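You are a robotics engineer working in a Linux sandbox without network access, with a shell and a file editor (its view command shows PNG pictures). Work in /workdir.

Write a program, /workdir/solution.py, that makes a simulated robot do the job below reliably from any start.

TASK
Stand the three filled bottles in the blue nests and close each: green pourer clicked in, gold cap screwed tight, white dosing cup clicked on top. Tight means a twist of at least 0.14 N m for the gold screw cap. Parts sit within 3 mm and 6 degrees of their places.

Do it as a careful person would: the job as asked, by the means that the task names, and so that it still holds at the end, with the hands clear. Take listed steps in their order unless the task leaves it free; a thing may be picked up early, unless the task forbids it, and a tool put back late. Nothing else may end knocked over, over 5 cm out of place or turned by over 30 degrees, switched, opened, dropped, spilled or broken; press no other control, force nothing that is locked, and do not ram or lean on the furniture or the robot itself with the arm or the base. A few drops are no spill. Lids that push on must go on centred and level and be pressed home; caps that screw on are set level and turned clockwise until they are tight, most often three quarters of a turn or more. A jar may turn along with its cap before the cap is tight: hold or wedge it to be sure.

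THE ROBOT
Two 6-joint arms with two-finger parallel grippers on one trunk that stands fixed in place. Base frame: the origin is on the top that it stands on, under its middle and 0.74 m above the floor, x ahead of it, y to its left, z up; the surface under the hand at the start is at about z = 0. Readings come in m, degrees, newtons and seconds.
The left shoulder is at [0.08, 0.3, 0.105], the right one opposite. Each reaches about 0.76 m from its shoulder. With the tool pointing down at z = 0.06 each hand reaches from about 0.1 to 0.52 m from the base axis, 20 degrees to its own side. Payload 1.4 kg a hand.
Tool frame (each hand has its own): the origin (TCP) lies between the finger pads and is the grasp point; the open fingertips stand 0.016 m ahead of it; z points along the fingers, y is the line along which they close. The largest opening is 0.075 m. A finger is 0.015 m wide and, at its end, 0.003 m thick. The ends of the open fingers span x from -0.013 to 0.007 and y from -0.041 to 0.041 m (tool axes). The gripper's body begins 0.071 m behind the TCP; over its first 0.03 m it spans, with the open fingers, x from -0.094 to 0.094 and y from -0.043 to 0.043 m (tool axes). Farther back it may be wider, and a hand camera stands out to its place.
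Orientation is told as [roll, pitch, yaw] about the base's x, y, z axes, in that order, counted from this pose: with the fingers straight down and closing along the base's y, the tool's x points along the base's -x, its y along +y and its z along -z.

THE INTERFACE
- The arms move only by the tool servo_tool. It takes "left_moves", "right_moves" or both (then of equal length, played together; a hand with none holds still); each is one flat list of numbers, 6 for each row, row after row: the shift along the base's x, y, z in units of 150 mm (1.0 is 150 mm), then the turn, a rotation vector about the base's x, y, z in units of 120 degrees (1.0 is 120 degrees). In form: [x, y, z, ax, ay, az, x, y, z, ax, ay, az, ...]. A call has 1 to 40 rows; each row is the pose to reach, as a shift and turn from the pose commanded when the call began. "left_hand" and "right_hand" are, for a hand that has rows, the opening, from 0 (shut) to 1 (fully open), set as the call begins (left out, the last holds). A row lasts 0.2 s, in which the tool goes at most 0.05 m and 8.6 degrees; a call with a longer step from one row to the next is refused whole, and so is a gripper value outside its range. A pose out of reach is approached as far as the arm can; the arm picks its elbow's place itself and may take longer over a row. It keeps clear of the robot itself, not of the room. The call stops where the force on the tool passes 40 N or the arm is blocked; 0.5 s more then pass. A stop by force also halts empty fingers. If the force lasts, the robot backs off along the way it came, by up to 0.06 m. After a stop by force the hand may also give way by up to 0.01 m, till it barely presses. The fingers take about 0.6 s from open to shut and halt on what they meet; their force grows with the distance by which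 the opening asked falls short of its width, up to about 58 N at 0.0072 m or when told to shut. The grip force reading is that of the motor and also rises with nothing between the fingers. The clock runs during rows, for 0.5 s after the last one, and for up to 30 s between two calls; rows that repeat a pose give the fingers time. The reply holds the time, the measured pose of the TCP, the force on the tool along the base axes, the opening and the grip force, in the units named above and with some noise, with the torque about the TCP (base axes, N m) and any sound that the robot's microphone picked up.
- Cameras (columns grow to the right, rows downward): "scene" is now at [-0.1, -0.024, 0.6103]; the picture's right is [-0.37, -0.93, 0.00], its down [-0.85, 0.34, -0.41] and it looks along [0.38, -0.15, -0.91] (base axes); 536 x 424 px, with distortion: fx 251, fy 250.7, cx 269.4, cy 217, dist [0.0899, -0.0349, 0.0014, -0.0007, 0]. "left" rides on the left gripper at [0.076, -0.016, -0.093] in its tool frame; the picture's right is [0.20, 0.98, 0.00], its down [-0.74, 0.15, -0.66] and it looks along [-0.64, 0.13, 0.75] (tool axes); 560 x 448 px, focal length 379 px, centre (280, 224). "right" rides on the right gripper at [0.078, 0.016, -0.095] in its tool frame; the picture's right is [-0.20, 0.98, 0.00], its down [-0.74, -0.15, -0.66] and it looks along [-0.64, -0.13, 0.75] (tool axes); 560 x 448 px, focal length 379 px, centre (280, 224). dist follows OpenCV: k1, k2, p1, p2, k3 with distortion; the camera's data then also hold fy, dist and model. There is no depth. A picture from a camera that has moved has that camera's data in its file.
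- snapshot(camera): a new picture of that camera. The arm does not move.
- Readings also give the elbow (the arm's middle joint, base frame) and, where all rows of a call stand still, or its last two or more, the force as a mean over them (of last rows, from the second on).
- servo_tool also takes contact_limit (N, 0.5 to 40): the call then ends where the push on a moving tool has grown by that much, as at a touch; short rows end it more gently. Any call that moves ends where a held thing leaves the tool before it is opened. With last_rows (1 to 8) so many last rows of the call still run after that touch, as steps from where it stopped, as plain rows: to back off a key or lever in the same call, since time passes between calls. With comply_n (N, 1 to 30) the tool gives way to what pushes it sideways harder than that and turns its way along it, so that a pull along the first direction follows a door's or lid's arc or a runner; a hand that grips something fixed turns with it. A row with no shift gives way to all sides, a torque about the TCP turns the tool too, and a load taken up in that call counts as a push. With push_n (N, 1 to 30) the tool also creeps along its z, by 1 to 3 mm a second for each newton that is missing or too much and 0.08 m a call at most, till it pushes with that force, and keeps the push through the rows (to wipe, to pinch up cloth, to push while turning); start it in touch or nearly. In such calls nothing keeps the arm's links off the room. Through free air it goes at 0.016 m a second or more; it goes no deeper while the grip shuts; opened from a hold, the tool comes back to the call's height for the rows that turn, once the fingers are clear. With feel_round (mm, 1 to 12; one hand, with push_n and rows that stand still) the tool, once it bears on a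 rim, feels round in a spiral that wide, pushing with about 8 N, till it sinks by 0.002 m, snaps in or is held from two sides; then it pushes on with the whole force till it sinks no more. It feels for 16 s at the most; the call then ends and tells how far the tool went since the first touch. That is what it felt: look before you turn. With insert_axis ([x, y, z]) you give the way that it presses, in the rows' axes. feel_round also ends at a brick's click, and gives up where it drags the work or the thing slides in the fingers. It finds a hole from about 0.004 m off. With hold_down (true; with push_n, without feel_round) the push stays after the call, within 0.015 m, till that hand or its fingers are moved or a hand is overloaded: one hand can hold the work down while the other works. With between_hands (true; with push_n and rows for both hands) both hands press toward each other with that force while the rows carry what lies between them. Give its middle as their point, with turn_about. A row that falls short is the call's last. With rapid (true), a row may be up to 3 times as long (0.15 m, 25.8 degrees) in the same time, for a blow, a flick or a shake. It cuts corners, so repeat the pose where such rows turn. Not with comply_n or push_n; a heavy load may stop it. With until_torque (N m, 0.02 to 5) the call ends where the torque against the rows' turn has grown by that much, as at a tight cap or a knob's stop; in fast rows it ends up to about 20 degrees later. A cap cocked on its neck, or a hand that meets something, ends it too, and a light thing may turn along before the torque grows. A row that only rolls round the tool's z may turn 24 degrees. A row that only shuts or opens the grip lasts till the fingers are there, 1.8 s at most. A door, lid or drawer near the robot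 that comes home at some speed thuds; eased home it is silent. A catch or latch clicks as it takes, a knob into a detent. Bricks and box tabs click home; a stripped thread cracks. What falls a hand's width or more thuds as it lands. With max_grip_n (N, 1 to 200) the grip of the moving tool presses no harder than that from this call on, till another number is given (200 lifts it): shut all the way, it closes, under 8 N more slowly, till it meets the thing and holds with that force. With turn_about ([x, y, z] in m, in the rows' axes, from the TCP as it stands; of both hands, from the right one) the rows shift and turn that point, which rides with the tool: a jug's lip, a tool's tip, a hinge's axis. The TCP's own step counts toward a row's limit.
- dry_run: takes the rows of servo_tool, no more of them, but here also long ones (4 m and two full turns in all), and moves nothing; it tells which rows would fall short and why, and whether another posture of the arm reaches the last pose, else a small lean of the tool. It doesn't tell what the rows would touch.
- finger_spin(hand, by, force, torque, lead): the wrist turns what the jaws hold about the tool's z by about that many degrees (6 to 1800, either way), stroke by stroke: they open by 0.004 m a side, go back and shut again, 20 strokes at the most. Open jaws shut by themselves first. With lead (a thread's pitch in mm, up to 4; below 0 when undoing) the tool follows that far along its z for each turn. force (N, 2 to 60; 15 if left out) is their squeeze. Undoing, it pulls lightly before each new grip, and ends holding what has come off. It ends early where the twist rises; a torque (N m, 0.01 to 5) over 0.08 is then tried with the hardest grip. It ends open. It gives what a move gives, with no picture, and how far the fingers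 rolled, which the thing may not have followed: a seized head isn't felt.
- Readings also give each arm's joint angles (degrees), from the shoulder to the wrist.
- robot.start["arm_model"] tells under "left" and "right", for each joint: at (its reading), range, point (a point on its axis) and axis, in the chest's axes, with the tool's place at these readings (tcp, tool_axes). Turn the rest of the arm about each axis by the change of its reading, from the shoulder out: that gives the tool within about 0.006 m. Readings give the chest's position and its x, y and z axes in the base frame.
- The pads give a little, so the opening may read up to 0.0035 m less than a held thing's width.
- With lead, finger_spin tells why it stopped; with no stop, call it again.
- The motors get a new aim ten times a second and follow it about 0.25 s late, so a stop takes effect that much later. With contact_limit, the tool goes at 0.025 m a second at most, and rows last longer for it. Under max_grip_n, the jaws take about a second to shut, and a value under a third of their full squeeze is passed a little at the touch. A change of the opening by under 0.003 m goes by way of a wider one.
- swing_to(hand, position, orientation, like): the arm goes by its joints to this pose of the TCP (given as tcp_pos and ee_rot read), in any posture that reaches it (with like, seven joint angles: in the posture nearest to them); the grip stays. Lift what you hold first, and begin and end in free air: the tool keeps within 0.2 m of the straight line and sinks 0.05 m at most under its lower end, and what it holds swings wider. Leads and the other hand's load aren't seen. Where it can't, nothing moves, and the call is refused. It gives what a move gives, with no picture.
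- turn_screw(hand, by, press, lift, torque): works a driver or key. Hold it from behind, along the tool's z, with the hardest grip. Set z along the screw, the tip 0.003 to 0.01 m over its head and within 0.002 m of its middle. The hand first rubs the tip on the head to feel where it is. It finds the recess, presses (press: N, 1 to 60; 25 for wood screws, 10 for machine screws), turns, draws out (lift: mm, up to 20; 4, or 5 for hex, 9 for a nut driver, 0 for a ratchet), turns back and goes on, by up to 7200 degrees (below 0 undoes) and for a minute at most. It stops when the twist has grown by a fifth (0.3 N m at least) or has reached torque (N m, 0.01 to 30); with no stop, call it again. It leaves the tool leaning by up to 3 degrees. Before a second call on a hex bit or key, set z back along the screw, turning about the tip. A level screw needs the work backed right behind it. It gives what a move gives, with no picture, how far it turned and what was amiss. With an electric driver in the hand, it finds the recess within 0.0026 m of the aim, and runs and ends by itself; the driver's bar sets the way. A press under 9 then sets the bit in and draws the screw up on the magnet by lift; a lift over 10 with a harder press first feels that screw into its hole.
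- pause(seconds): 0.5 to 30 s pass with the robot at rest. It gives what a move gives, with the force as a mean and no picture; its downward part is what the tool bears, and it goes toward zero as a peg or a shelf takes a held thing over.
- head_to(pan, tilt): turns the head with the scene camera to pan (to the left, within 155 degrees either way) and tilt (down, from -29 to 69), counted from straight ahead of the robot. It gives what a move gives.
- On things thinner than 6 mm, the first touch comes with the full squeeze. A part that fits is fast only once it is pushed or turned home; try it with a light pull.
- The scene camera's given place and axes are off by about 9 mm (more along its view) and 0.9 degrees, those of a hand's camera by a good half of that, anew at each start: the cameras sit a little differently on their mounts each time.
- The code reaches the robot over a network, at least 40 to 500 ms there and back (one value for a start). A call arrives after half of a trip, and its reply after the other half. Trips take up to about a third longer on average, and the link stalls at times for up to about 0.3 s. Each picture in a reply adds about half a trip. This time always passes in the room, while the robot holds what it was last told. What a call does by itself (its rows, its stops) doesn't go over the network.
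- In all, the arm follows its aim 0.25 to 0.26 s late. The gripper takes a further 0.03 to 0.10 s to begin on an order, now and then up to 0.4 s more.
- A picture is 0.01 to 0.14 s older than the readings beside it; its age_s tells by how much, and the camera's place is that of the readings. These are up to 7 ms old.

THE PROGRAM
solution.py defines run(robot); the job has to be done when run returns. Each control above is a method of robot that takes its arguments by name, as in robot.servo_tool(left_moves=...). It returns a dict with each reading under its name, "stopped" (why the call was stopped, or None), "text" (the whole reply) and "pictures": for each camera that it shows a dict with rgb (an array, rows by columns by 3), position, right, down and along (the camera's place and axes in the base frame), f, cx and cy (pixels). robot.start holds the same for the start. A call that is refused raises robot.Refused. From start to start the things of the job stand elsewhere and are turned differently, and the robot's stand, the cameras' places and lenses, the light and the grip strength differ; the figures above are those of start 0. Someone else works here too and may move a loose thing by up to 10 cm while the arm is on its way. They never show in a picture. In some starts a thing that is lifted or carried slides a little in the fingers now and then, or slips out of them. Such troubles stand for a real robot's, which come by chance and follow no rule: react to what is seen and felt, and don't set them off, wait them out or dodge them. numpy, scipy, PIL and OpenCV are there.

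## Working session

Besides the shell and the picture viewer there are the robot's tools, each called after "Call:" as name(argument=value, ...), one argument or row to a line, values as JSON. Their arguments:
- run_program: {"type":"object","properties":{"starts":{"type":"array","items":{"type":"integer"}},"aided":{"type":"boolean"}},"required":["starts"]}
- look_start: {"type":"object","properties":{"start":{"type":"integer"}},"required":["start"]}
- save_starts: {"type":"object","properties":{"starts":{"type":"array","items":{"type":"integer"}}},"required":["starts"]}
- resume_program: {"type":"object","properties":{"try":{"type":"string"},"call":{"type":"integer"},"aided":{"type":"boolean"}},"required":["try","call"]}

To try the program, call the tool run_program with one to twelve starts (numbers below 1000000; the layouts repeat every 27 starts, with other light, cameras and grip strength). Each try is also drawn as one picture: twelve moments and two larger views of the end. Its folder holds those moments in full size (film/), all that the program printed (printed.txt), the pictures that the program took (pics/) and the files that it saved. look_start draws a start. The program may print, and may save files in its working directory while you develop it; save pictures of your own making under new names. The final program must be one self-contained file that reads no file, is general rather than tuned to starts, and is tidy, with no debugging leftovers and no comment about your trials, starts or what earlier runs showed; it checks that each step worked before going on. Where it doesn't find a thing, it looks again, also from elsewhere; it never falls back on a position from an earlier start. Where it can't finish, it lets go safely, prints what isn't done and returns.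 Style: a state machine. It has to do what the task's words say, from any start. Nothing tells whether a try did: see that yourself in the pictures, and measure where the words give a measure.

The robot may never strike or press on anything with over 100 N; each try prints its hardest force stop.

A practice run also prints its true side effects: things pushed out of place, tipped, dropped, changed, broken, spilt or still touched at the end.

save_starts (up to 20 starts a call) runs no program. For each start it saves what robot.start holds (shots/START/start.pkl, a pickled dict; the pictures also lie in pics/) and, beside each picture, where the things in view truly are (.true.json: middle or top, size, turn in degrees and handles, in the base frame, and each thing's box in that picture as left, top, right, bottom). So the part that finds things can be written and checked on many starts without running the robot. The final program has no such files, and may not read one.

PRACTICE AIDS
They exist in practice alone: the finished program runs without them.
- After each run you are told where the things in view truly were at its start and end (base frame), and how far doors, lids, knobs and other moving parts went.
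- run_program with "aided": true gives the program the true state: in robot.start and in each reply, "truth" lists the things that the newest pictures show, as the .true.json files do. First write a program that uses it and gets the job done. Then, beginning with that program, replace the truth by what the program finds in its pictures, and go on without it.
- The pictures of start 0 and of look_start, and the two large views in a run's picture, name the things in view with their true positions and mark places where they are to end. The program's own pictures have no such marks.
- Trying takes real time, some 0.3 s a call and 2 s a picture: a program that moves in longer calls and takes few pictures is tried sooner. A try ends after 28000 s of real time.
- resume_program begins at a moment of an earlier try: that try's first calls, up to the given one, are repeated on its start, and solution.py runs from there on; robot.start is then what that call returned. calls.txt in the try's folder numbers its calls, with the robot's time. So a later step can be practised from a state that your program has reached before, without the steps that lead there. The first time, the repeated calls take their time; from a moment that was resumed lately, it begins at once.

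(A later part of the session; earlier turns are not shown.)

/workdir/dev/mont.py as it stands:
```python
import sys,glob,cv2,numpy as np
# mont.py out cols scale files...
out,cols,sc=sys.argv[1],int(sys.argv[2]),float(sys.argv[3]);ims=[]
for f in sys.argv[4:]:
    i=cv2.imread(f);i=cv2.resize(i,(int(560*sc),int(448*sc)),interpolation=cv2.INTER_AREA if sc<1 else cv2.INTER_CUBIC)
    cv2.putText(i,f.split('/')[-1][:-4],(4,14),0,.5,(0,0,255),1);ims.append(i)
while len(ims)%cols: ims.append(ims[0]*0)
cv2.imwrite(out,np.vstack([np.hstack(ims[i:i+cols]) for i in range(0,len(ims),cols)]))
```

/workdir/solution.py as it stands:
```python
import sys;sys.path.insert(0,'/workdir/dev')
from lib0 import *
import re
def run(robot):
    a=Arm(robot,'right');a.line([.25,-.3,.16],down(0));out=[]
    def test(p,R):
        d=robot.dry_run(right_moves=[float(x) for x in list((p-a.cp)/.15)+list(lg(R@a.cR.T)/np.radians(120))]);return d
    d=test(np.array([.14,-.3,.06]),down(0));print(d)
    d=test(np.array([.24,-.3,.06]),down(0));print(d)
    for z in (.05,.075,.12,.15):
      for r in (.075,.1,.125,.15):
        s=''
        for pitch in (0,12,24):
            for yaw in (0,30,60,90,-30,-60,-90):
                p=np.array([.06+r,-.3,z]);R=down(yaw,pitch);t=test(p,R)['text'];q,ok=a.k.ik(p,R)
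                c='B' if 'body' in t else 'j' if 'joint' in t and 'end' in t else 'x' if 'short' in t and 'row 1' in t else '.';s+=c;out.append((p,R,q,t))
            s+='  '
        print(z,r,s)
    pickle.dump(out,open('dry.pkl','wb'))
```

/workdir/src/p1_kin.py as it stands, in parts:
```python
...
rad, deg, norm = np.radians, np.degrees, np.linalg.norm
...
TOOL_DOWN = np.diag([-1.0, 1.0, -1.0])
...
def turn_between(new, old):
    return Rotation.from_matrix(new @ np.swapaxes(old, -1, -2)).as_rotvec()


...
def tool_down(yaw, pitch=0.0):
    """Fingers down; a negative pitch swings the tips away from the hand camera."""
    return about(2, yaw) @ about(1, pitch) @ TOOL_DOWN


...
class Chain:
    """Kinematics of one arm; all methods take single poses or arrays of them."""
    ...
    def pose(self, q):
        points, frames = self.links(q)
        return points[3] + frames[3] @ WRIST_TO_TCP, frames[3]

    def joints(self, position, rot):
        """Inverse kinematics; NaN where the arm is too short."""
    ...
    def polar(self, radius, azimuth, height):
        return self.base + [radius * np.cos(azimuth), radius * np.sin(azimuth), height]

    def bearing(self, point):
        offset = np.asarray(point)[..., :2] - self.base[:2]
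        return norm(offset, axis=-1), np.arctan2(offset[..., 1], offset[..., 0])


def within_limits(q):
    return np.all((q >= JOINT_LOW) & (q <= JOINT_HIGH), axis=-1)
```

```bash
cd /workdir; cat > dev/rec.py <<'E'
"""Practice-only recorder: wraps the robot, logs calls and replies (pictures stay in pics/)."""
import pickle,copy,json,glob,os,cv2,numpy as np
def strip(d):
    d=dict(d);d['pictures']={c:{k:v for k,v in p.items() if k!='rgb'} for c,p in d.get('pictures',{}).items()};return d
class Rec:
    def __init__(s,robot): s._r=robot;s.start=robot.start;s.Refused=robot.Refused;s.log=[('start',{},strip(robot.start))]
    def __getattr__(s,n):
        def f(**kw):
            try: d=getattr(s._r,n)(**kw)
            except s.Refused as e: s.log.append((n,kw,dict(refused=str(e),pictures={})));raise
            s.log.append((n,kw,strip(d)));return d
        return f
    def dump(s): pickle.dump(s.log,open('rec.pkl','wb'))
def load(run):
    run=glob.glob(f'/workdir/runs/{run}*')[0];L=pickle.load(open(run+'/rec.pkl','rb'))
    for i,(n,kw,d) in enumerate(L):
        for c,p in d['pictures'].items(): p['file']=f'{run}/pics/{i:03d}_{c}.png'
    return L
def rgb(p): return cv2.imread(p['file'])[...,::-1].copy()
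def things(d):
    t=d.get('truth') or [];return t['things'] if isinstance(t,dict) else t
E
cat > dev/e9.py <<'E'
import sys;sys.path[:0]=['/workdir/dev','/workdir/src']
from p1_kin import *
from rec import Rec
class Arm:
    def __init__(s,r,h):
        s.r=r;s.h=h;s.c=Chain(h);s.take(r.start);s.cp,s.cR=s.p,s.R
    def take(s,d):
        s.p=np.array(d[s.h+'_tcp_pos']);s.R=Rotation.from_euler('xyz',d[s.h+'_ee_rot'],degrees=True).as_matrix()@TOOL_DOWN
    def flat(s,P,R): return np.c_[(P-s.cp)/.15,turn_between(R,s.cR)/rad(120)].ravel().tolist()
    def go(s,p,R,**kw):
        q0,q1=s.c.joints(s.cp,s.cR),s.c.joints(p,R);assert within_limits(q1),deg(q1)
        n=2
        while 1:
            P,Q=s.c.pose(q0+np.linspace(0,1,n+1)[:,None]*(q1-q0))
            if norm(np.diff(P,axis=0),axis=1).max()<.035 and norm(turn_between(Q[1:],Q[:-1]),axis=1).max()<rad(8):break
            n+=1
        i=list(range(1,n+1))+[n];d=s.r.servo_tool(**{s.h+'_moves':s.flat(P[i],Q[i])},**kw);s.cp,s.cR=p,R;s.take(d)
        if d['stopped'] or 'reach' in d['text']:print(s.h,deg(q1).round(),d['stopped'],[l for l in d['text'].split('\n') if 'reach' in l])
    def at(s,r,az,z,psi=0,pitch=0,**kw): s.go(s.c.polar(r,rad(az),z),tool_down(rad(az+psi),rad(pitch)),**kw)
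def choose(p):
    h=cv2.cvtColor(p['rgb'],cv2.COLOR_RGB2HSV);m=(h[...,0]>97)&(h[...,0]<116)&(h[...,1]>150)&(h[...,2]>90)
    v,u=np.nonzero(m);d=np.c_[(u-p['cx'])/p['f'],(v-p['cy'])/p['f'],np.ones(len(u))]@np.array([p['right'],p['down'],p['along']]);P=p['position']+d*((.025-p['position'][2])/d[:,2:])
    return max(('right','left'),key=lambda h:np.sum(Chain(h).bearing(P)[0]<.28))
def run(robot):
    robot=Rec(robot);h=choose(robot.start['pictures']['scene']);a=Arm(robot,h);b=Arm(robot,'left' if h=='right' else 'right')
    for x in(a,b): x.at(.19,deg(x.c.bearing(x.p)[1]),.165)
    b.at(.19,75*b.c.side,.165);b.at(.3,75*b.c.side,.15);g=-a.c.side
    views=[(.19,az,.165,0,0) for az in np.linspace(-95,95,9)]+[(.21,az,.16,-80,0) for az in (70,35,0,-35)]+[(.21,az,.16,80,0) for az in (-70,-35,0,35)]+[(.21,35,.19,20,-15),(.21,-50,.19,-20,-15)]
    for r,az,z,psi,pitch in views:
        a.at(r,az*g,z,psi*g,pitch);robot.snapshot(camera=h)
    a.at(.19,-50*g,.165,**{h+'_hand':.45});robot.pause(seconds=.5);robot.snapshot(camera=h)
    robot.dump()
E
cp dev/e9.py solution.py
```

```text
(no output)
```

Call:
run_program(
  starts=[25,15],
  aided=true,
)

```text
start 25: the program ran to its end; ended at 52 s after 45 calls; force stops 0; side effects: none; picture: runs/018_start25/film.png
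truly, at the start (base frame, m): filled amber bottle middle [0.02, -0.474, 0.047], turned 102.0 degrees; filled amber bottle middle [0.116, -0.537, 0.047], turned 68.0 degrees; filled amber bottle middle [0.291, -0.412, 0.047], turned 106.0 degrees; green pourer middle [0.246, -0.048, 0.013], turned -16.0 degrees; gold screw cap middle [0.182, -0.029, 0.016], turned -16.0 degrees; white dosing cup middle [0.119, -0.011, 0.017], turned -16.0 degrees; green pourer middle [0.264, 0.016, 0.013], turned -16.0 degrees; gold screw cap middle [0.201, 0.034, 0.016], turned -16.0 degrees; white dosing cup middle [0.137, 0.052, 0.017], turned -16.0 degrees; green pourer middle [0.282, 0.079, 0.013], turned -16.0 degrees; gold screw cap middle [0.219, 0.098, 0.016], turned -16.0 degrees; white dosing cup middle [0.155, 0.116, 0.017], turned -16.0 degrees; grey closure tray middle [0.201, 0.034, 0.006], turned 74.0 degrees
truly, at the end (base frame, m): filled amber bottle middle [0.02, -0.474, 0.047], turned 102.0 degrees; filled amber bottle middle [0.116, -0.537, 0.047], turned 68.0 degrees; filled amber bottle middle [0.291, -0.412, 0.047], turned 106.0 degrees; green pourer middle [0.246, -0.048, 0.013], turned -16.0 degrees; gold screw cap middle [0.182, -0.029, 0.016], turned -16.0 degrees; white dosing cup middle [0.119, -0.011, 0.017], turned -16.0 degrees; green pourer middle [0.264, 0.016, 0.013], turned -16.0 degrees; gold screw cap middle [0.201, 0.034, 0.016], turned -16.0 degrees; white dosing cup middle [0.137, 0.052, 0.017], turned -16.0 degrees; green pourer middle [0.282, 0.079, 0.013], turned -16.0 degrees; gold screw cap middle [0.219, 0.098, 0.016], turned -16.0 degrees; white dosing cup middle [0.155, 0.116, 0.017], turned -16.0 degrees; syrup bottle middle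 [0.13, 0.805, 0.048], turned 5.0 degrees; syrup bottle middle [0.205, 0.805, 0.048], turned 170.0 degrees; syrup bottle middle [0.28, 0.805, 0.048], turned 30.0 degrees; syrup bottle middle [0.13, 0.88, 0.048], turned 65.0 degrees

start 15: the program ran to its end; ended at 52 s after 45 calls; force stops 0; side effects: none; picture: runs/018_start15/film.png
truly, at the start (base frame, m): filled amber bottle middle [0.162, -0.018, 0.047], turned -84.0 degrees; filled amber bottle middle [0.047, 0.116, 0.047], turned -105.0 degrees; filled amber bottle middle [-0.055, -0.099, 0.047], turned -59.0 degrees; green pourer middle [0.119, -0.526, 0.013], turned 171.0 degrees; gold screw cap middle [0.184, -0.535, 0.016], turned 171.0 degrees; white dosing cup middle [0.249, -0.545, 0.017], turned 171.0 degrees; green pourer middle [0.109, -0.591, 0.013], turned 171.0 degrees; gold screw cap middle [0.174, -0.601, 0.016], turned 171.0 degrees; white dosing cup middle [0.239, -0.611, 0.017], turned 171.0 degrees; green pourer middle [0.099, -0.656, 0.013], turned 171.0 degrees; gold screw cap middle [0.164, -0.666, 0.016], turned 171.0 degrees; white dosing cup middle [0.23, -0.676, 0.017], turned 171.0 degrees; grey closure tray middle [0.174, -0.601, 0.006], turned -99.0 degrees
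truly, at the end (base frame, m): filled amber bottle middle [0.162, -0.018, 0.047], turned -84.0 degrees; filled amber bottle middle [0.047, 0.116, 0.047], turned -105.0 degrees; filled amber bottle middle [-0.055, -0.099, 0.047], turned -59.0 degrees; green pourer middle [0.119, -0.526, 0.013], turned 171.0 degrees; gold screw cap middle [0.184, -0.535, 0.016], turned 171.0 degrees; white dosing cup middle [0.249, -0.545, 0.017], turned 171.0 degrees; green pourer middle [0.109, -0.591, 0.013], turned 171.0 degrees; gold screw cap middle [0.174, -0.601, 0.016], turned 171.0 degrees; white dosing cup middle [0.239, -0.611, 0.017], turned 171.0 degrees; green pourer middle [0.099, -0.656, 0.013], turned 171.0 degrees; gold screw cap middle [0.164, -0.666, 0.016], turned 171.0 degrees; grey closure tray middle [0.174, -0.601, 0.006], turned -99.0 degrees; blue keeper plate middle [0.225, 0.88, 0.02], turned -86.0 degrees; leaflet middle [0.412, -0.16, 0.133], turned -100.0 degrees
```

```bash
cd /workdir; ls runs/018_start25/pics | head -12; python3 dev/mont.py dev/m2.png 5 0.66 $(ls runs/018_start25/pics/0*_right.png | tail -n +2)
```

```text
000_left.json
000_left.png
000_right.json
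000_right.png
000_scene.json
000_scene.png
007_right.json
007_right.png
010_right.json
010_right.png
012_right.json
012_right.png
```

View /workdir/dev/m2.png

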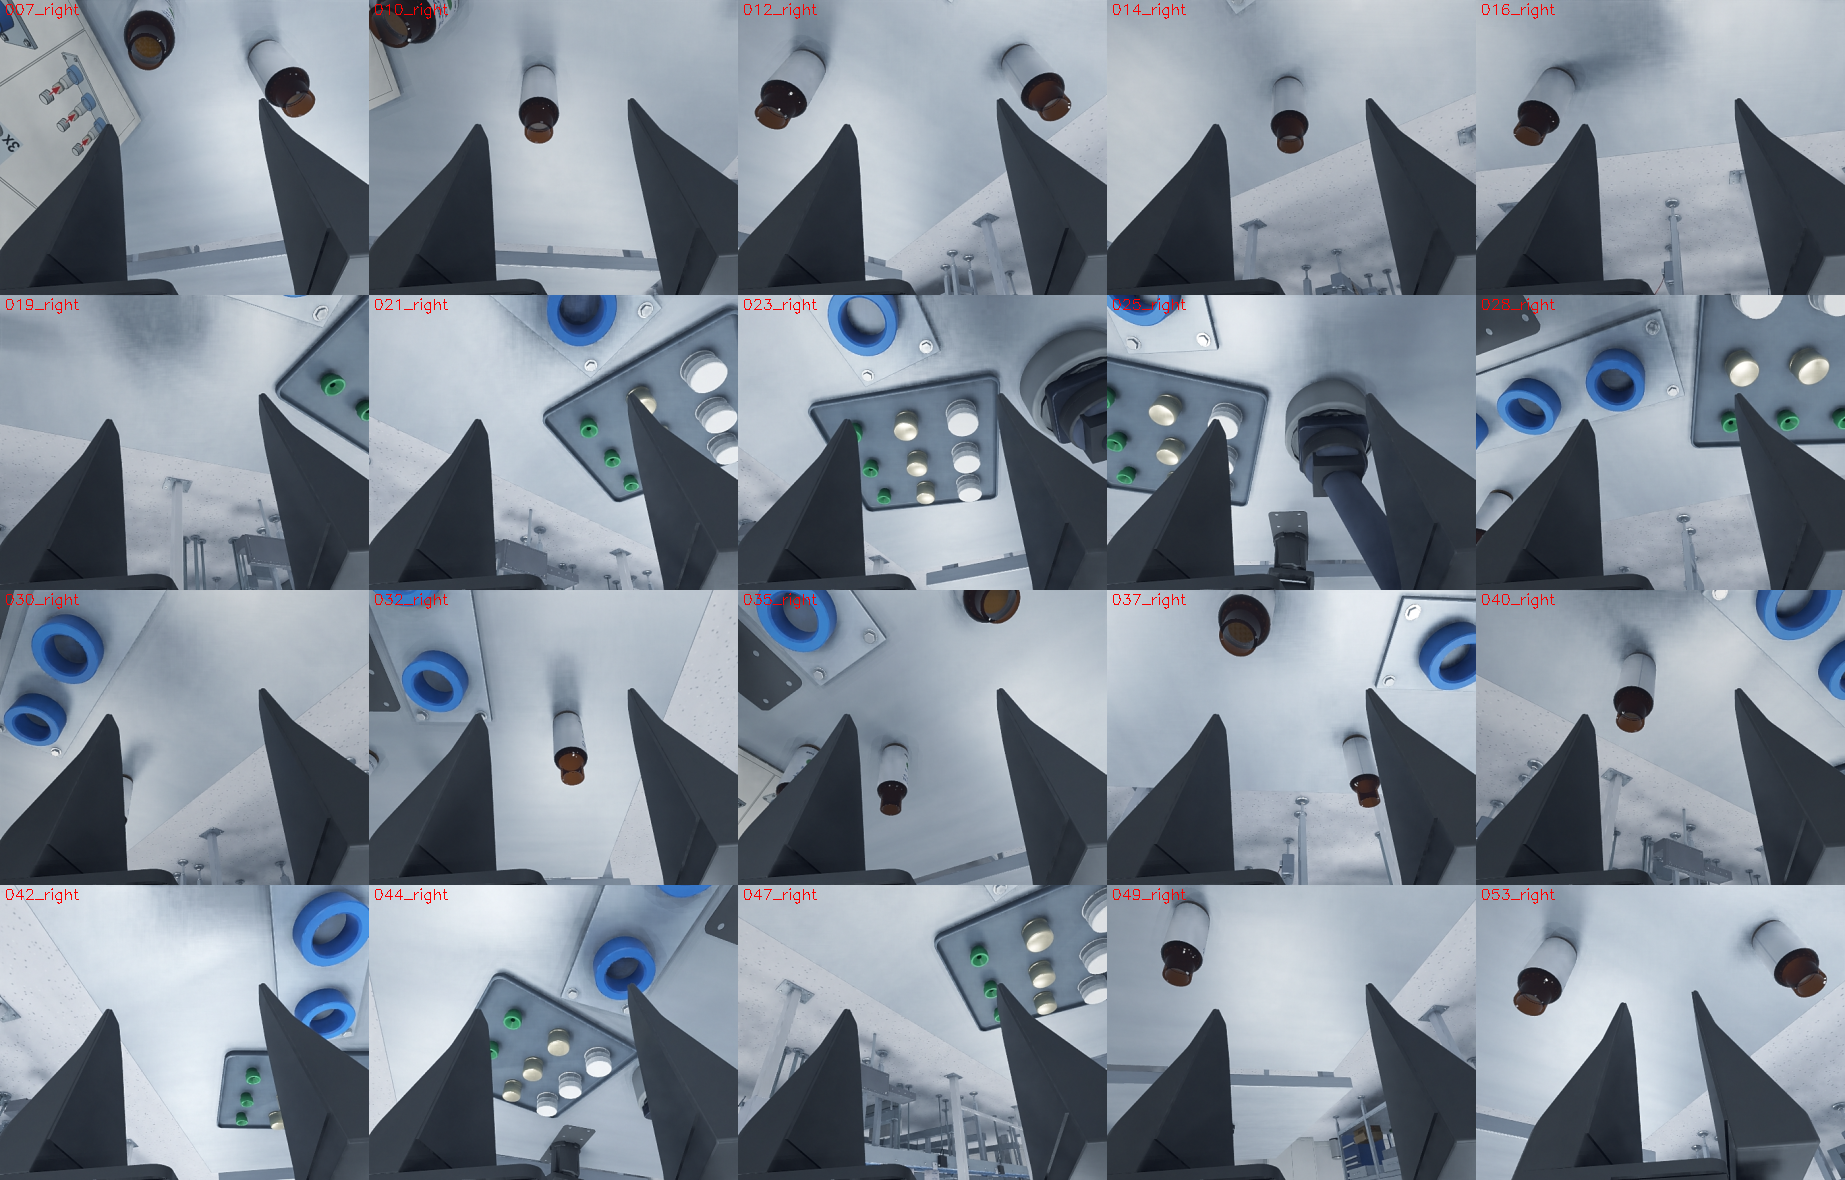

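Call:
run_program(
  starts=[1,3,5,8,16,20,22,26],
  aided=true,
)

```text
start 1: the program ran to its end; ended at 64 s after 45 calls; force stops 0; side effects: none; picture: runs/019_start1/film.png
truly, at the start (base frame, m): filled amber bottle middle [0.29, 0.414, 0.047], turned -71.0 degrees; filled amber bottle middle [0.059, 0.435, 0.047], turned -105.0 degrees; filled amber bottle middle [0.135, 0.42, 0.047], turned -114.0 degrees; green pourer middle [0.129, -0.052, 0.013], turned -168.0 degrees; gold screw cap middle [0.194, -0.039, 0.016], turned -168.0 degrees; white dosing cup middle [0.258, -0.025, 0.017], turned -168.0 degrees; green pourer middle [0.142, -0.117, 0.013], turned -168.0 degrees; gold screw cap middle [0.207, -0.103, 0.016], turned -168.0 degrees; white dosing cup middle [0.272, -0.09, 0.017], turned -168.0 degrees; green pourer middle [0.156, -0.181, 0.013], turned -168.0 degrees; gold screw cap middle [0.22, -0.168, 0.016], turned -168.0 degrees; white dosing cup middle [0.285, -0.155, 0.017], turned -168.0 degrees; leaflet middle [0.492, 0.105, 0.133], turned -94.0 degrees; grey closure tray middle [0.207, -0.103, 0.006], turned -78.0 degrees
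truly, at the end (base frame, m): filled amber bottle middle [0.29, 0.414, 0.047], turned -71.0 degrees; filled amber bottle middle [0.059, 0.435, 0.047], turned -105.0 degrees; filled amber bottle middle [0.135, 0.42, 0.047], turned -114.0 degrees; green pourer middle [0.129, -0.052, 0.013], turned -168.0 degrees; gold screw cap middle [0.194, -0.039, 0.016], turned -168.0 degrees; white dosing cup middle [0.258, -0.025, 0.017], turned -168.0 degrees; green pourer middle [0.142, -0.117, 0.013], turned -168.0 degrees; gold screw cap middle [0.207, -0.103, 0.016], turned -168.0 degrees; white dosing cup middle [0.272, -0.09, 0.017], turned -168.0 degrees; green pourer middle [0.156, -0.181, 0.013], turned -168.0 degrees; gold screw cap middle [0.22, -0.168, 0.016], turned -168.0 degrees; white dosing cup middle [0.285, -0.155, 0.017], turned -168.0 degrees; syrup bottle middle [0.145, -0.855, 0.048], turned -10.0 degrees; syrup bottle middle [0.22, -0.855, 0.048], turned -175.0 degrees; syrup bottle middle [0.145, -0.93, 0.048], turned -80.0 degrees; syrup bottle middle [0.22, -0.93, 0.048], turned -115.0 degrees

start 3: the program ran to its end; ended at 70 s after 45 calls; force stops 0; side effects: none; picture: runs/019_start3/film.png
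truly, at the start (base frame, m): filled amber bottle middle [0.117, -0.085, 0.047], turned -105.0 degrees; filled amber bottle middle [0.184, 0.056, 0.047], turned -162.0 degrees; filled amber bottle middle [0.104, 0.022, 0.047], turned -103.0 degrees; green pourer middle [0.14, -0.459, 0.013], turned 145.0 degrees; gold screw cap middle [0.194, -0.497, 0.016], turned 145.0 degrees; white dosing cup middle [0.249, -0.534, 0.017], turned 145.0 degrees; green pourer middle [0.103, -0.513, 0.013], turned 145.0 degrees; gold screw cap middle [0.157, -0.551, 0.016], turned 145.0 degrees; white dosing cup middle [0.211, -0.589, 0.017], turned 145.0 degrees; green pourer middle [0.065, -0.568, 0.013], turned 145.0 degrees; gold screw cap middle [0.119, -0.605, 0.016], turned 145.0 degrees; white dosing cup middle [0.173, -0.643, 0.017], turned 145.0 degrees; grey closure tray middle [0.157, -0.551, 0.006], turned -125.0 degrees
truly, at the end (base frame, m): filled amber bottle middle [0.117, -0.085, 0.047], turned -105.0 degrees; filled amber bottle middle [0.104, 0.022, 0.047], turned -103.0 degrees; green pourer middle [0.14, -0.459, 0.013], turned 145.0 degrees; gold screw cap middle [0.194, -0.497, 0.016], turned 145.0 degrees; white dosing cup middle [0.249, -0.534, 0.017], turned 145.0 degrees; green pourer middle [0.103, -0.513, 0.013], turned 145.0 degrees; gold screw cap middle [0.157, -0.551, 0.016], turned 145.0 degrees; white dosing cup middle [0.211, -0.589, 0.017], turned 145.0 degrees; green pourer middle [0.065, -0.568, 0.013], turned 145.0 degrees; gold screw cap middle [0.119, -0.605, 0.016], turned 145.0 degrees; white dosing cup middle [0.173, -0.643, 0.017], turned 145.0 degrees; grey closure tray middle [0.157, -0.551, 0.006], turned -125.0 degrees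; leaflet middle [0.46, -0.266, 0.133], turned -80.0 degrees; blue keeper plate middle [0.275, 0.93, 0.02], turned -86.0 degrees

start 5: the program ran to its end; ended at 52 s after 45 calls; force stops 0; side effects: none; picture: runs/019_start5/film.png
truly, at the start (base frame, m): filled amber bottle middle [0.178, 0.099, 0.047], turned -124.0 degrees; filled amber bottle middle [0.051, -0.076, 0.047], turned -91.0 degrees; green pourer middle [0.059, -0.508, 0.013], turned 169.0 degrees; gold screw cap middle [0.124, -0.52, 0.016], turned 169.0 degrees; white dosing cup middle [0.189, -0.533, 0.017], turned 169.0 degrees; green pourer middle [0.047, -0.573, 0.013], turned 169.0 degrees; gold screw cap middle [0.111, -0.585, 0.016], turned 169.0 degrees; white dosing cup middle [0.176, -0.597, 0.017], turned 169.0 degrees; green pourer middle [0.034, -0.637, 0.013], turned 169.0 degrees; gold screw cap middle [0.099, -0.65, 0.016], turned 169.0 degrees; white dosing cup middle [0.164, -0.662, 0.017], turned 169.0 degrees; leaflet middle [0.407, -0.288, 0.133], turned -92.0 degrees; grey closure tray middle [0.111, -0.585, 0.006], turned -101.0 degrees
truly, at the end (base frame, m): filled amber bottle middle [0.207, -0.051, 0.047], turned -91.0 degrees; filled amber bottle middle [0.051, -0.076, 0.047], turned -91.0 degrees; green pourer middle [0.059, -0.508, 0.013], turned 169.0 degrees; gold screw cap middle [0.124, -0.52, 0.016], turned 169.0 degrees; white dosing cup middle [0.189, -0.533, 0.017], turned 169.0 degrees; green pourer middle [0.047, -0.573, 0.013], turned 169.0 degrees; gold screw cap middle [0.111, -0.585, 0.016], turned 169.0 degrees; white dosing cup middle [0.176, -0.597, 0.017], turned 169.0 degrees; green pourer middle [0.034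, -0.637, 0.013], turned 169.0 degrees; gold screw cap middle [0.099, -0.65, 0.016], turned 169.0 degrees; white dosing cup middle [0.164, -0.662, 0.017], turned 169.0 degrees; grey closure tray middle [0.111, -0.585, 0.006], turned -101.0 degrees; leaflet middle [0.407, -0.288, 0.133], turned -92.0 degrees; blue keeper plate middle [0.275, 0.88, 0.02], turned -86.0 degrees

start 8: the program ran to its end; ended at 58 s after 45 calls; force stops 0; side effects: none; picture: runs/019_start8/film.png
truly, at the start (base frame, m): filled amber bottle middle [0.025, -0.504, 0.047], turned 75.0 degrees; filled amber bottle middle [0.275, -0.607, 0.047], turned 89.0 degrees; filled amber bottle middle [0.349, -0.472, 0.047], turned 103.0 degrees; green pourer middle [0.267, -0.049, 0.013], turned -28.0 degrees; gold screw cap middle [0.209, -0.018, 0.016], turned -28.0 degrees; white dosing cup middle [0.15, 0.013, 0.017], turned -28.0 degrees; green pourer middle [0.298, 0.009, 0.013], turned -28.0 degrees; gold screw cap middle [0.24, 0.04, 0.016], turned -28.0 degrees; white dosing cup middle [0.182, 0.071, 0.017], turned -28.0 degrees; green pourer middle [0.329, 0.067, 0.013], turned -28.0 degrees; gold screw cap middle [0.271, 0.099, 0.016], turned -28.0 degrees; white dosing cup middle [0.213, 0.13, 0.017], turned -28.0 degrees; grey closure tray middle [0.24, 0.04, 0.006], turned 62.0 degrees
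truly, at the end (base frame, m): filled amber bottle middle [0.025, -0.504, 0.047], turned 75.0 degrees; filled amber bottle middle [0.275, -0.607, 0.047], turned 89.0 degrees; filled amber bottle middle [0.349, -0.472, 0.047], turned 103.0 degrees; green pourer middle [0.267, -0.049, 0.013], turned -28.0 degrees; gold screw cap middle [0.209, -0.018, 0.016], turned -28.0 degrees; white dosing cup middle [0.15, 0.013, 0.017], turned -28.0 degrees; green pourer middle [0.298, 0.009, 0.013], turned -28.0 degrees; gold screw cap middle [0.24, 0.04, 0.016], turned -28.0 degrees; white dosing cup middle [0.182, 0.071, 0.017], turned -28.0 degrees; green pourer middle [0.329, 0.067, 0.013], turned -28.0 degrees; gold screw cap middle [0.271, 0.099, 0.016], turned -28.0 degrees; white dosing cup middle [0.213, 0.13, 0.017], turned -28.0 degrees; leaflet middle [-0.148, -0.253, 0.133], turned 91.0 degrees

start 16: the program ran to its end; ended at 66 s after 45 calls; force stops 0; side effects: none; picture: runs/019_start16/film.png
truly, at the start (base frame, m): filled amber bottle middle [0.046, -0.093, 0.047], turned 41.0 degrees; filled amber bottle middle [0.33, 0.002, 0.047], turned 99.0 degrees; green pourer middle [0.292, 0.544, 0.013], turned 16.0 degrees; gold screw cap middle [0.228, 0.526, 0.016], turned 16.0 degrees; white dosing cup middle [0.164, 0.508, 0.017], turned 16.0 degrees; green pourer middle [0.274, 0.607, 0.013], turned 16.0 degrees; gold screw cap middle [0.21, 0.59, 0.016], turned 16.0 degrees; white dosing cup middle [0.147, 0.572, 0.017], turned 16.0 degrees; green pourer middle [0.256, 0.671, 0.013], turned 16.0 degrees; gold screw cap middle [0.193, 0.653, 0.016], turned 16.0 degrees; white dosing cup middle [0.129, 0.636, 0.017],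 turned 16.0 degrees; grey closure tray middle [0.21, 0.59, 0.006], turned 106.0 degrees
truly, at the end (base frame, m): filled amber bottle middle [0.15, 0.018, 0.047], turned 132.0 degrees; filled amber bottle middle [0.046, -0.093, 0.047], turned 41.0 degrees; filled amber bottle middle [0.33, 0.002, 0.047], turned 99.0 degrees; green pourer middle [0.292, 0.544, 0.013], turned 16.0 degrees; gold screw cap middle [0.228, 0.526, 0.016], turned 16.0 degrees; white dosing cup middle [0.164, 0.508, 0.017], turned 16.0 degrees; green pourer middle [0.274, 0.607, 0.013], turned 16.0 degrees; gold screw cap middle [0.21, 0.59, 0.016], turned 16.0 degrees; white dosing cup middle [0.147, 0.572, 0.017], turned 16.0 degrees; green pourer middle [0.256, 0.671, 0.013], turned 16.0 degrees; gold screw cap middle [0.193, 0.653, 0.016], turned 16.0 degrees; white dosing cup middle [0.129, 0.636, 0.017], turned 16.0 degrees; grey closure tray middle [0.21, 0.59, 0.006], turned 106.0 degrees; blue keeper plate middle [0.075, -0.88, 0.02], turned 94.0 degrees; leaflet middle [-0.144, 0.338, 0.133], turned 98.0 degrees

start 20: the program ran to its end; ended at 50 s after 45 calls; force stops 0; side effects: none; picture: runs/019_start20/film.png
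truly, at the start (base frame, m): filled amber bottle middle [0.239, 0.087, 0.047], turned -99.0 degrees; filled amber bottle middle [0.17, 0.162, 0.047], turned -162.0 degrees; filled amber bottle middle [0.163, 0.093, 0.047], turned -107.0 degrees; green pourer middle [0.083, -0.453, 0.013], turned -178.0 degrees; gold screw cap middle [0.149, -0.45, 0.016], turned -178.0 degrees; white dosing cup middle [0.215, -0.447, 0.017], turned -178.0 degrees; green pourer middle [0.086, -0.519, 0.013], turned -178.0 degrees; gold screw cap middle [0.152, -0.516, 0.016], turned -178.0 degrees; white dosing cup middle [0.218, -0.513, 0.017], turned -178.0 degrees; green pourer middle [0.088, -0.584, 0.013], turned -178.0 degrees; gold screw cap middle [0.154, -0.582, 0.016], turned -178.0 degrees; white dosing cup middle [0.22, -0.579, 0.017], turned -178.0 degrees; grey closure tray middle [0.152, -0.516, 0.006], turned -88.0 degrees
truly, at the end (base frame, m): filled amber bottle middle [0.239, 0.087, 0.047], turned -99.0 degrees; filled amber bottle middle [0.17, 0.162, 0.047], turned -162.0 degrees; filled amber bottle middle [0.163, 0.093, 0.047], turned -107.0 degrees; green pourer middle [0.083, -0.453, 0.013], turned -178.0 degrees; gold screw cap middle [0.149, -0.45, 0.016], turned -178.0 degrees; white dosing cup middle [0.215, -0.447, 0.017], turned -178.0 degrees; green pourer middle [0.086, -0.519, 0.013], turned -178.0 degrees; gold screw cap middle [0.152, -0.516, 0.016], turned -178.0 degrees; white dosing cup middle [0.218, -0.513, 0.017], turned -178.0 degrees; green pourer middle [0.088, -0.584, 0.013], turned -178.0 degrees; gold screw cap middle [0.154, -0.582, 0.016], turned -178.0 degrees; white dosing cup middle [0.22, -0.579, 0.017], turned -178.0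 degrees; grey closure tray middle [0.152, -0.516, 0.006], turned -88.0 degrees; leaflet middle [0.424, -0.225, 0.133], turned -87.0 degrees; blue keeper plate middle [0.275, 0.93, 0.02], turned -86.0 degrees

start 22: the program ran to its end; ended at 53 s after 45 calls; force stops 0; side effects: none; picture: runs/019_start22/film.png
truly, at the start (base frame, m): green pourer middle [0.075, -0.445, 0.013], turned -170.0 degrees; gold screw cap middle [0.14, -0.434, 0.016], turned -170.0 degrees; white dosing cup middle [0.205, -0.422, 0.017], turned -170.0 degrees; green pourer middle [0.087, -0.51, 0.013], turned -170.0 degrees; gold screw cap middle [0.152, -0.499, 0.016], turned -170.0 degrees; white dosing cup middle [0.216, -0.487, 0.017], turned -170.0 degrees; green pourer middle [0.098, -0.575, 0.013], turned -170.0 degrees; gold screw cap middle [0.163, -0.564, 0.016], turned -170.0 degrees; white dosing cup middle [0.228, -0.552, 0.017], turned -170.0 degrees; grey closure tray middle [0.152, -0.499, 0.006], turned -80.0 degrees
truly, at the end (base frame, m): filled amber bottle middle [0.277, 0.053, 0.047], turned -94.0 degrees; filled amber bottle middle [0.282, 0.15, 0.047], turned -92.0 degrees; filled amber bottle middle [0.151, -0.012, 0.047], turned -48.0 degrees; green pourer middle [0.075, -0.445, 0.013], turned -170.0 degrees; gold screw cap middle [0.14, -0.434, 0.016], turned -170.0 degrees; white dosing cup middle [0.205, -0.422, 0.017], turned -170.0 degrees; green pourer middle [0.087, -0.51, 0.013], turned -170.0 degrees; gold screw cap middle [0.152, -0.499, 0.016], turned -170.0 degrees; white dosing cup middle [0.216, -0.487, 0.017], turned -170.0 degrees; green pourer middle [0.098, -0.575, 0.013], turned -170.0 degrees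; gold screw cap middle [0.163, -0.564, 0.016], turned -170.0 degrees; white dosing cup middle [0.228, -0.552, 0.017], turned -170.0 degrees; grey closure tray middle [0.152, -0.499, 0.006], turned -80.0 degrees; leaflet middle [0.46, -0.21, 0.133], turned -84.0 degrees; blue keeper plate middle [0.275, 0.93, 0.02], turned -86.0 degrees

start 26: the program ran to its end; ended at 53 s after 45 calls; force stops 0; side effects: none; picture: runs/019_start26/film.png
truly, at the start (base frame, m): filled amber bottle middle [0.25, -0.016, 0.047], turned -40.0 degrees; filled amber bottle middle [0.08, 0.139, 0.047], turned -158.0 degrees; filled amber bottle middle [0.161, -0.003, 0.047], turned -88.0 degrees; green pourer middle [0.157, -0.446, 0.013], turned 180.0 degrees; gold screw cap middle [0.223, -0.446, 0.016], turned 180.0 degrees; white dosing cup middle [0.289, -0.446, 0.017], turned 180.0 degrees; green pourer middle [0.157, -0.512, 0.013], turned 180.0 degrees; gold screw cap middle [0.223, -0.512, 0.016], turned 180.0 degrees; white dosing cup middle [0.289, -0.512, 0.017], turned 180.0 degrees; green pourer middle [0.157, -0.578, 0.013], turned 180.0 degrees; gold screw cap middle [0.223, -0.578, 0.016], turned 180.0 degrees; white dosing cup middle [0.289, -0.578, 0.017], turned 180.0 degrees; grey closure tray middle [0.223, -0.512, 0.006], turned -90.0 degrees; leaflet middle [0.396, -0.074, 0.133], turned -92.0 degrees
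truly, at the end (base frame, m): filled amber bottle middle [0.25, -0.016, 0.047], turned -40.0 degrees; filled amber bottle middle [0.08, 0.139, 0.047], turned -158.0 degrees; filled amber bottle middle [0.161, -0.003, 0.047], turned -88.0 degrees; green pourer middle [0.157, -0.446, 0.013], turned 180.0 degrees; gold screw cap middle [0.223, -0.446, 0.016], turned 180.0 degrees; white dosing cup middle [0.289, -0.446, 0.017], turned 180.0 degrees; green pourer middle [0.157, -0.512, 0.013], turned 180.0 degrees; gold screw cap middle [0.223, -0.512, 0.016], turned 180.0 degrees; white dosing cup middle [0.289, -0.512, 0.017], turned 180.0 degrees; green pourer middle [0.157, -0.578, 0.013], turned 180.0 degrees; gold screw cap middle [0.223, -0.578, 0.016], turned 180.0 degrees; white dosing cup middle [0.289, -0.578, 0.017], turned 180.0 degrees; grey closure tray middle [0.223, -0.512, 0.006], turned -90.0 degrees; leaflet middle [0.396, -0.074, 0.133], turned -92.0 degrees
```

```bash
cd /workdir
python3 - <<'E'
s=open('/workdir/dev/rec.py').read()
s=s.replace("""    for i,(n,kw,d) in enumerate(L):
        for c,p in d['pictures'].items(): p['file']=f'{run}/pics/{i:03d}_{c}.png'
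""","""    F={c:iter(sorted(glob.glob(f'{run}/pics/*_{c}.png'),key=lambda f:int(os.path.basename(f).split('_')[0]))) for c in('left','right','scene')}
    for n,kw,d in L:
        for c,p in d['pictures'].items(): p['file']=next(F[c],None)
""")
open('/workdir/dev/rec.py','w').write(s)
E
cat > dev/v1.py <<'E'
import sys;sys.path[:0]=['/workdir/src']
from p1_kin import *
from rec import *
rows=[]
for run in sorted(glob.glob('/workdir/runs/01[89]*')):
    L=load(os.path.basename(run)+'/');row=[]
    S=[d for n,kw,d in L if n=='snapshot']
    for word in('amber','amber','pourer','cap','cup'):
        C=[]
        for d in S:
            p=list(d['pictures'].values())[0]
            for t in things(d):
                if word in t['name']:
                    X=np.array([p['right'],p['down'],p['along']])@(np.array(t['centre'])+([0,0,.02] if word=='amber' else 0)-p['position']);uv=X[:2]/X[2]*379.3+[280,224]
                    if X[2]>0 and 60<uv[0]<500 and 55<uv[1]<170:C.append((X[2],uv,p))
        C.sort(key=lambda c:c[0])
        if not C: row.append(np.zeros((180,180,3),np.uint8));continue
        z,uv,p=C[-1 if len(row)==1 else 0];w=110 if word=='amber' else 80
        row.append(cv2.resize(cv2.getRectSubPix(rgb(p),(w,w),tuple(uv)),(180,180),interpolation=cv2.INTER_CUBIC))
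    rows.append(np.hstack(row))
cv2.imwrite('m2.png',np.hstack([np.vstack(rows[:5]),np.vstack(rows[5:])])[...,::-1])
print({k:v for k,v in p.items()})
E
cd dev; python3 v1.py
```

```text
Traceback (most recent call last):
  File "/workdir/dev/v1.py", line 6, in <module>
    L=load(os.path.basename(run)+'/');row=[]
  File "/workdir/dev/rec.py", line 15, in load
    run=glob.glob(f'/workdir/runs/{run}*')[0];L=pickle.load(open(run+'/rec.pkl','rb'))
                                                            ~~~~^^^^^^^^^^^^^^^^^^^^^
FileNotFoundError: [Errno 2] No such file or directory: '/workdir/runs/018_start15/film/rec.pkl'
```

View /workdir/dev/m2.png

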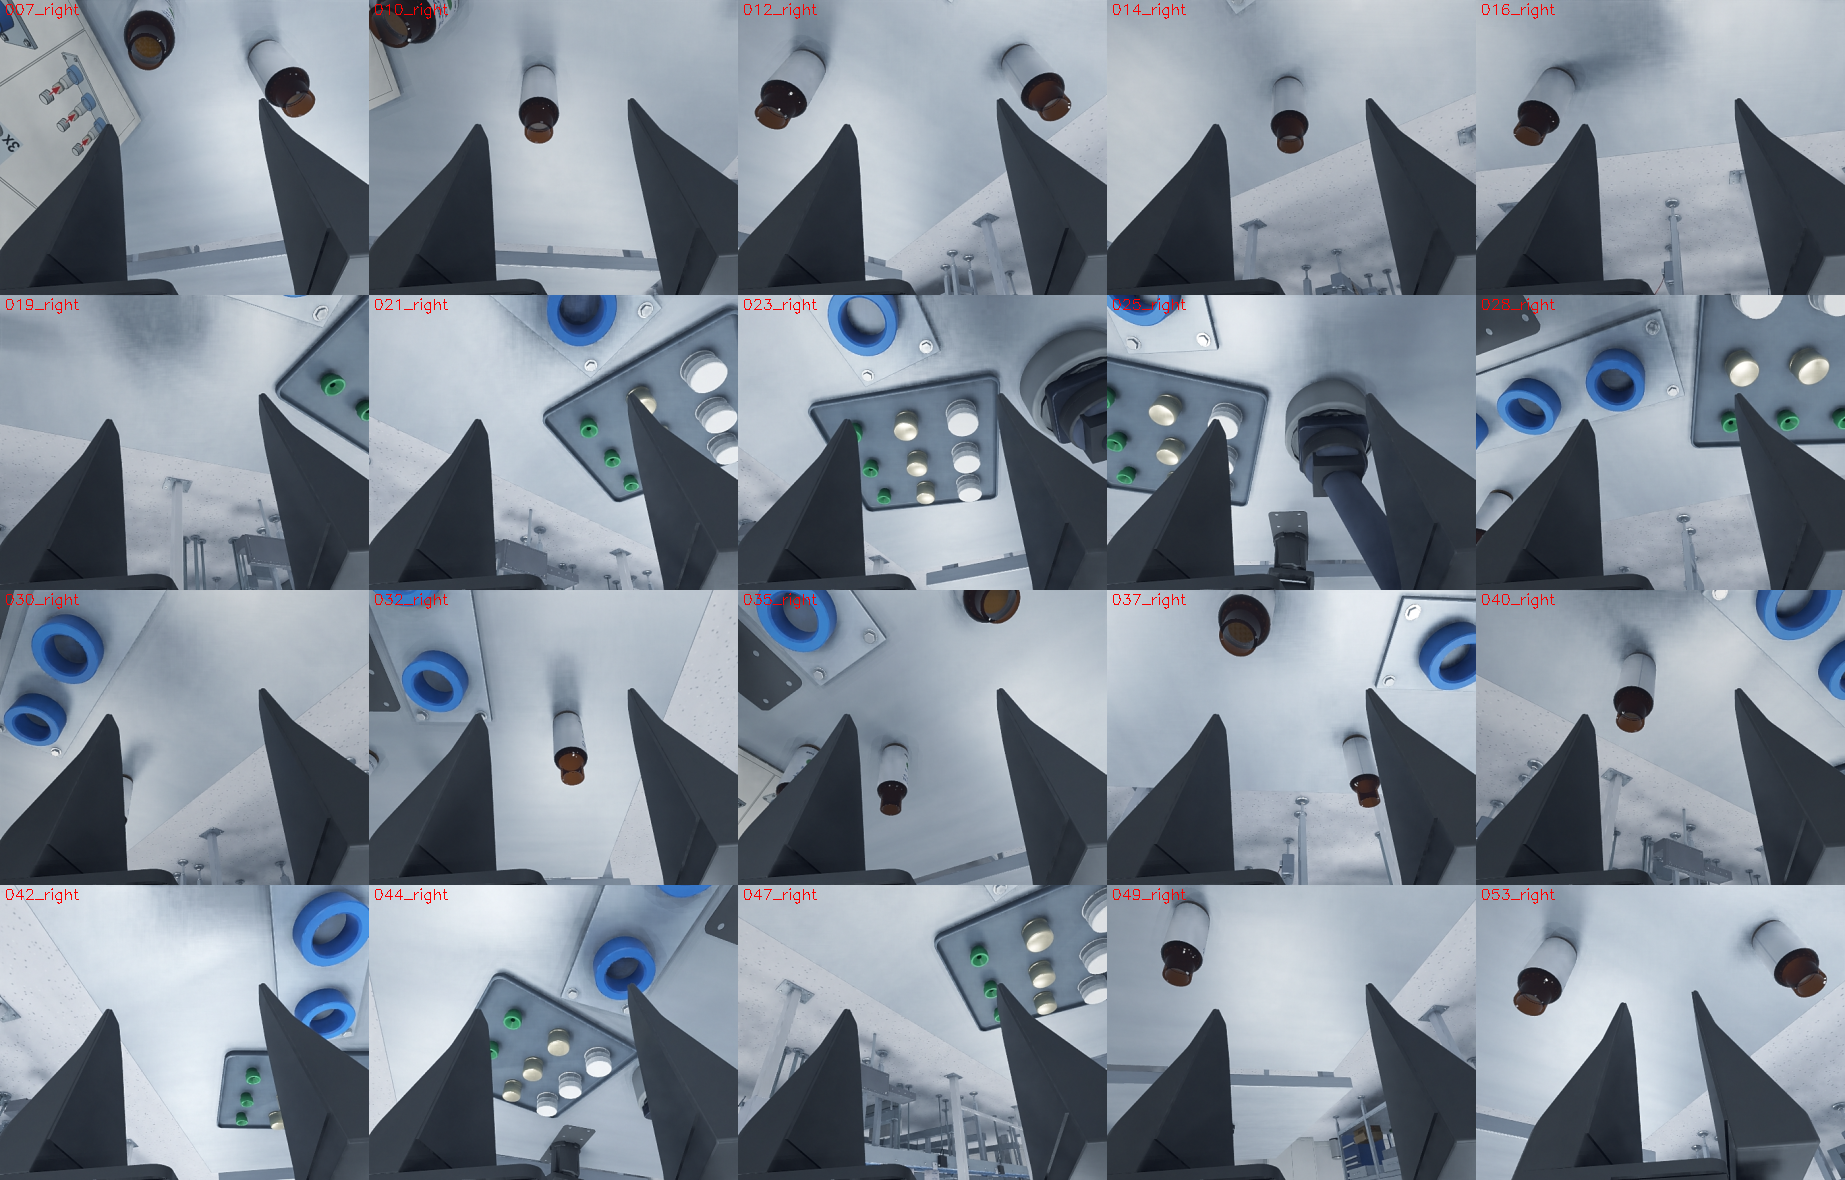

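```bash
cd /workdir/dev; sed -i "s#run=glob.glob(f'/workdir/runs/{run}\*')\[0\]#run='/workdir/runs/'+os.path.basename(run.rstrip('/'))#" rec.py; python3 v1.py && echo ok
```

```text
{'position': array([ 0.1247, -0.2064,  0.2596]), 'right': array([-0.5849,  0.8112,  0.0037]), 'down': array([0.6128, 0.4389, 0.6571]), 'along': array([ 0.5314,  0.3866, -0.7537]), 'f': 379.3, 'cx': 280.0, 'cy': 224.0, 'age_s': 0.016, 'file': '/workdir/runs/019_start8/pics/022_right.png'}
ok
```

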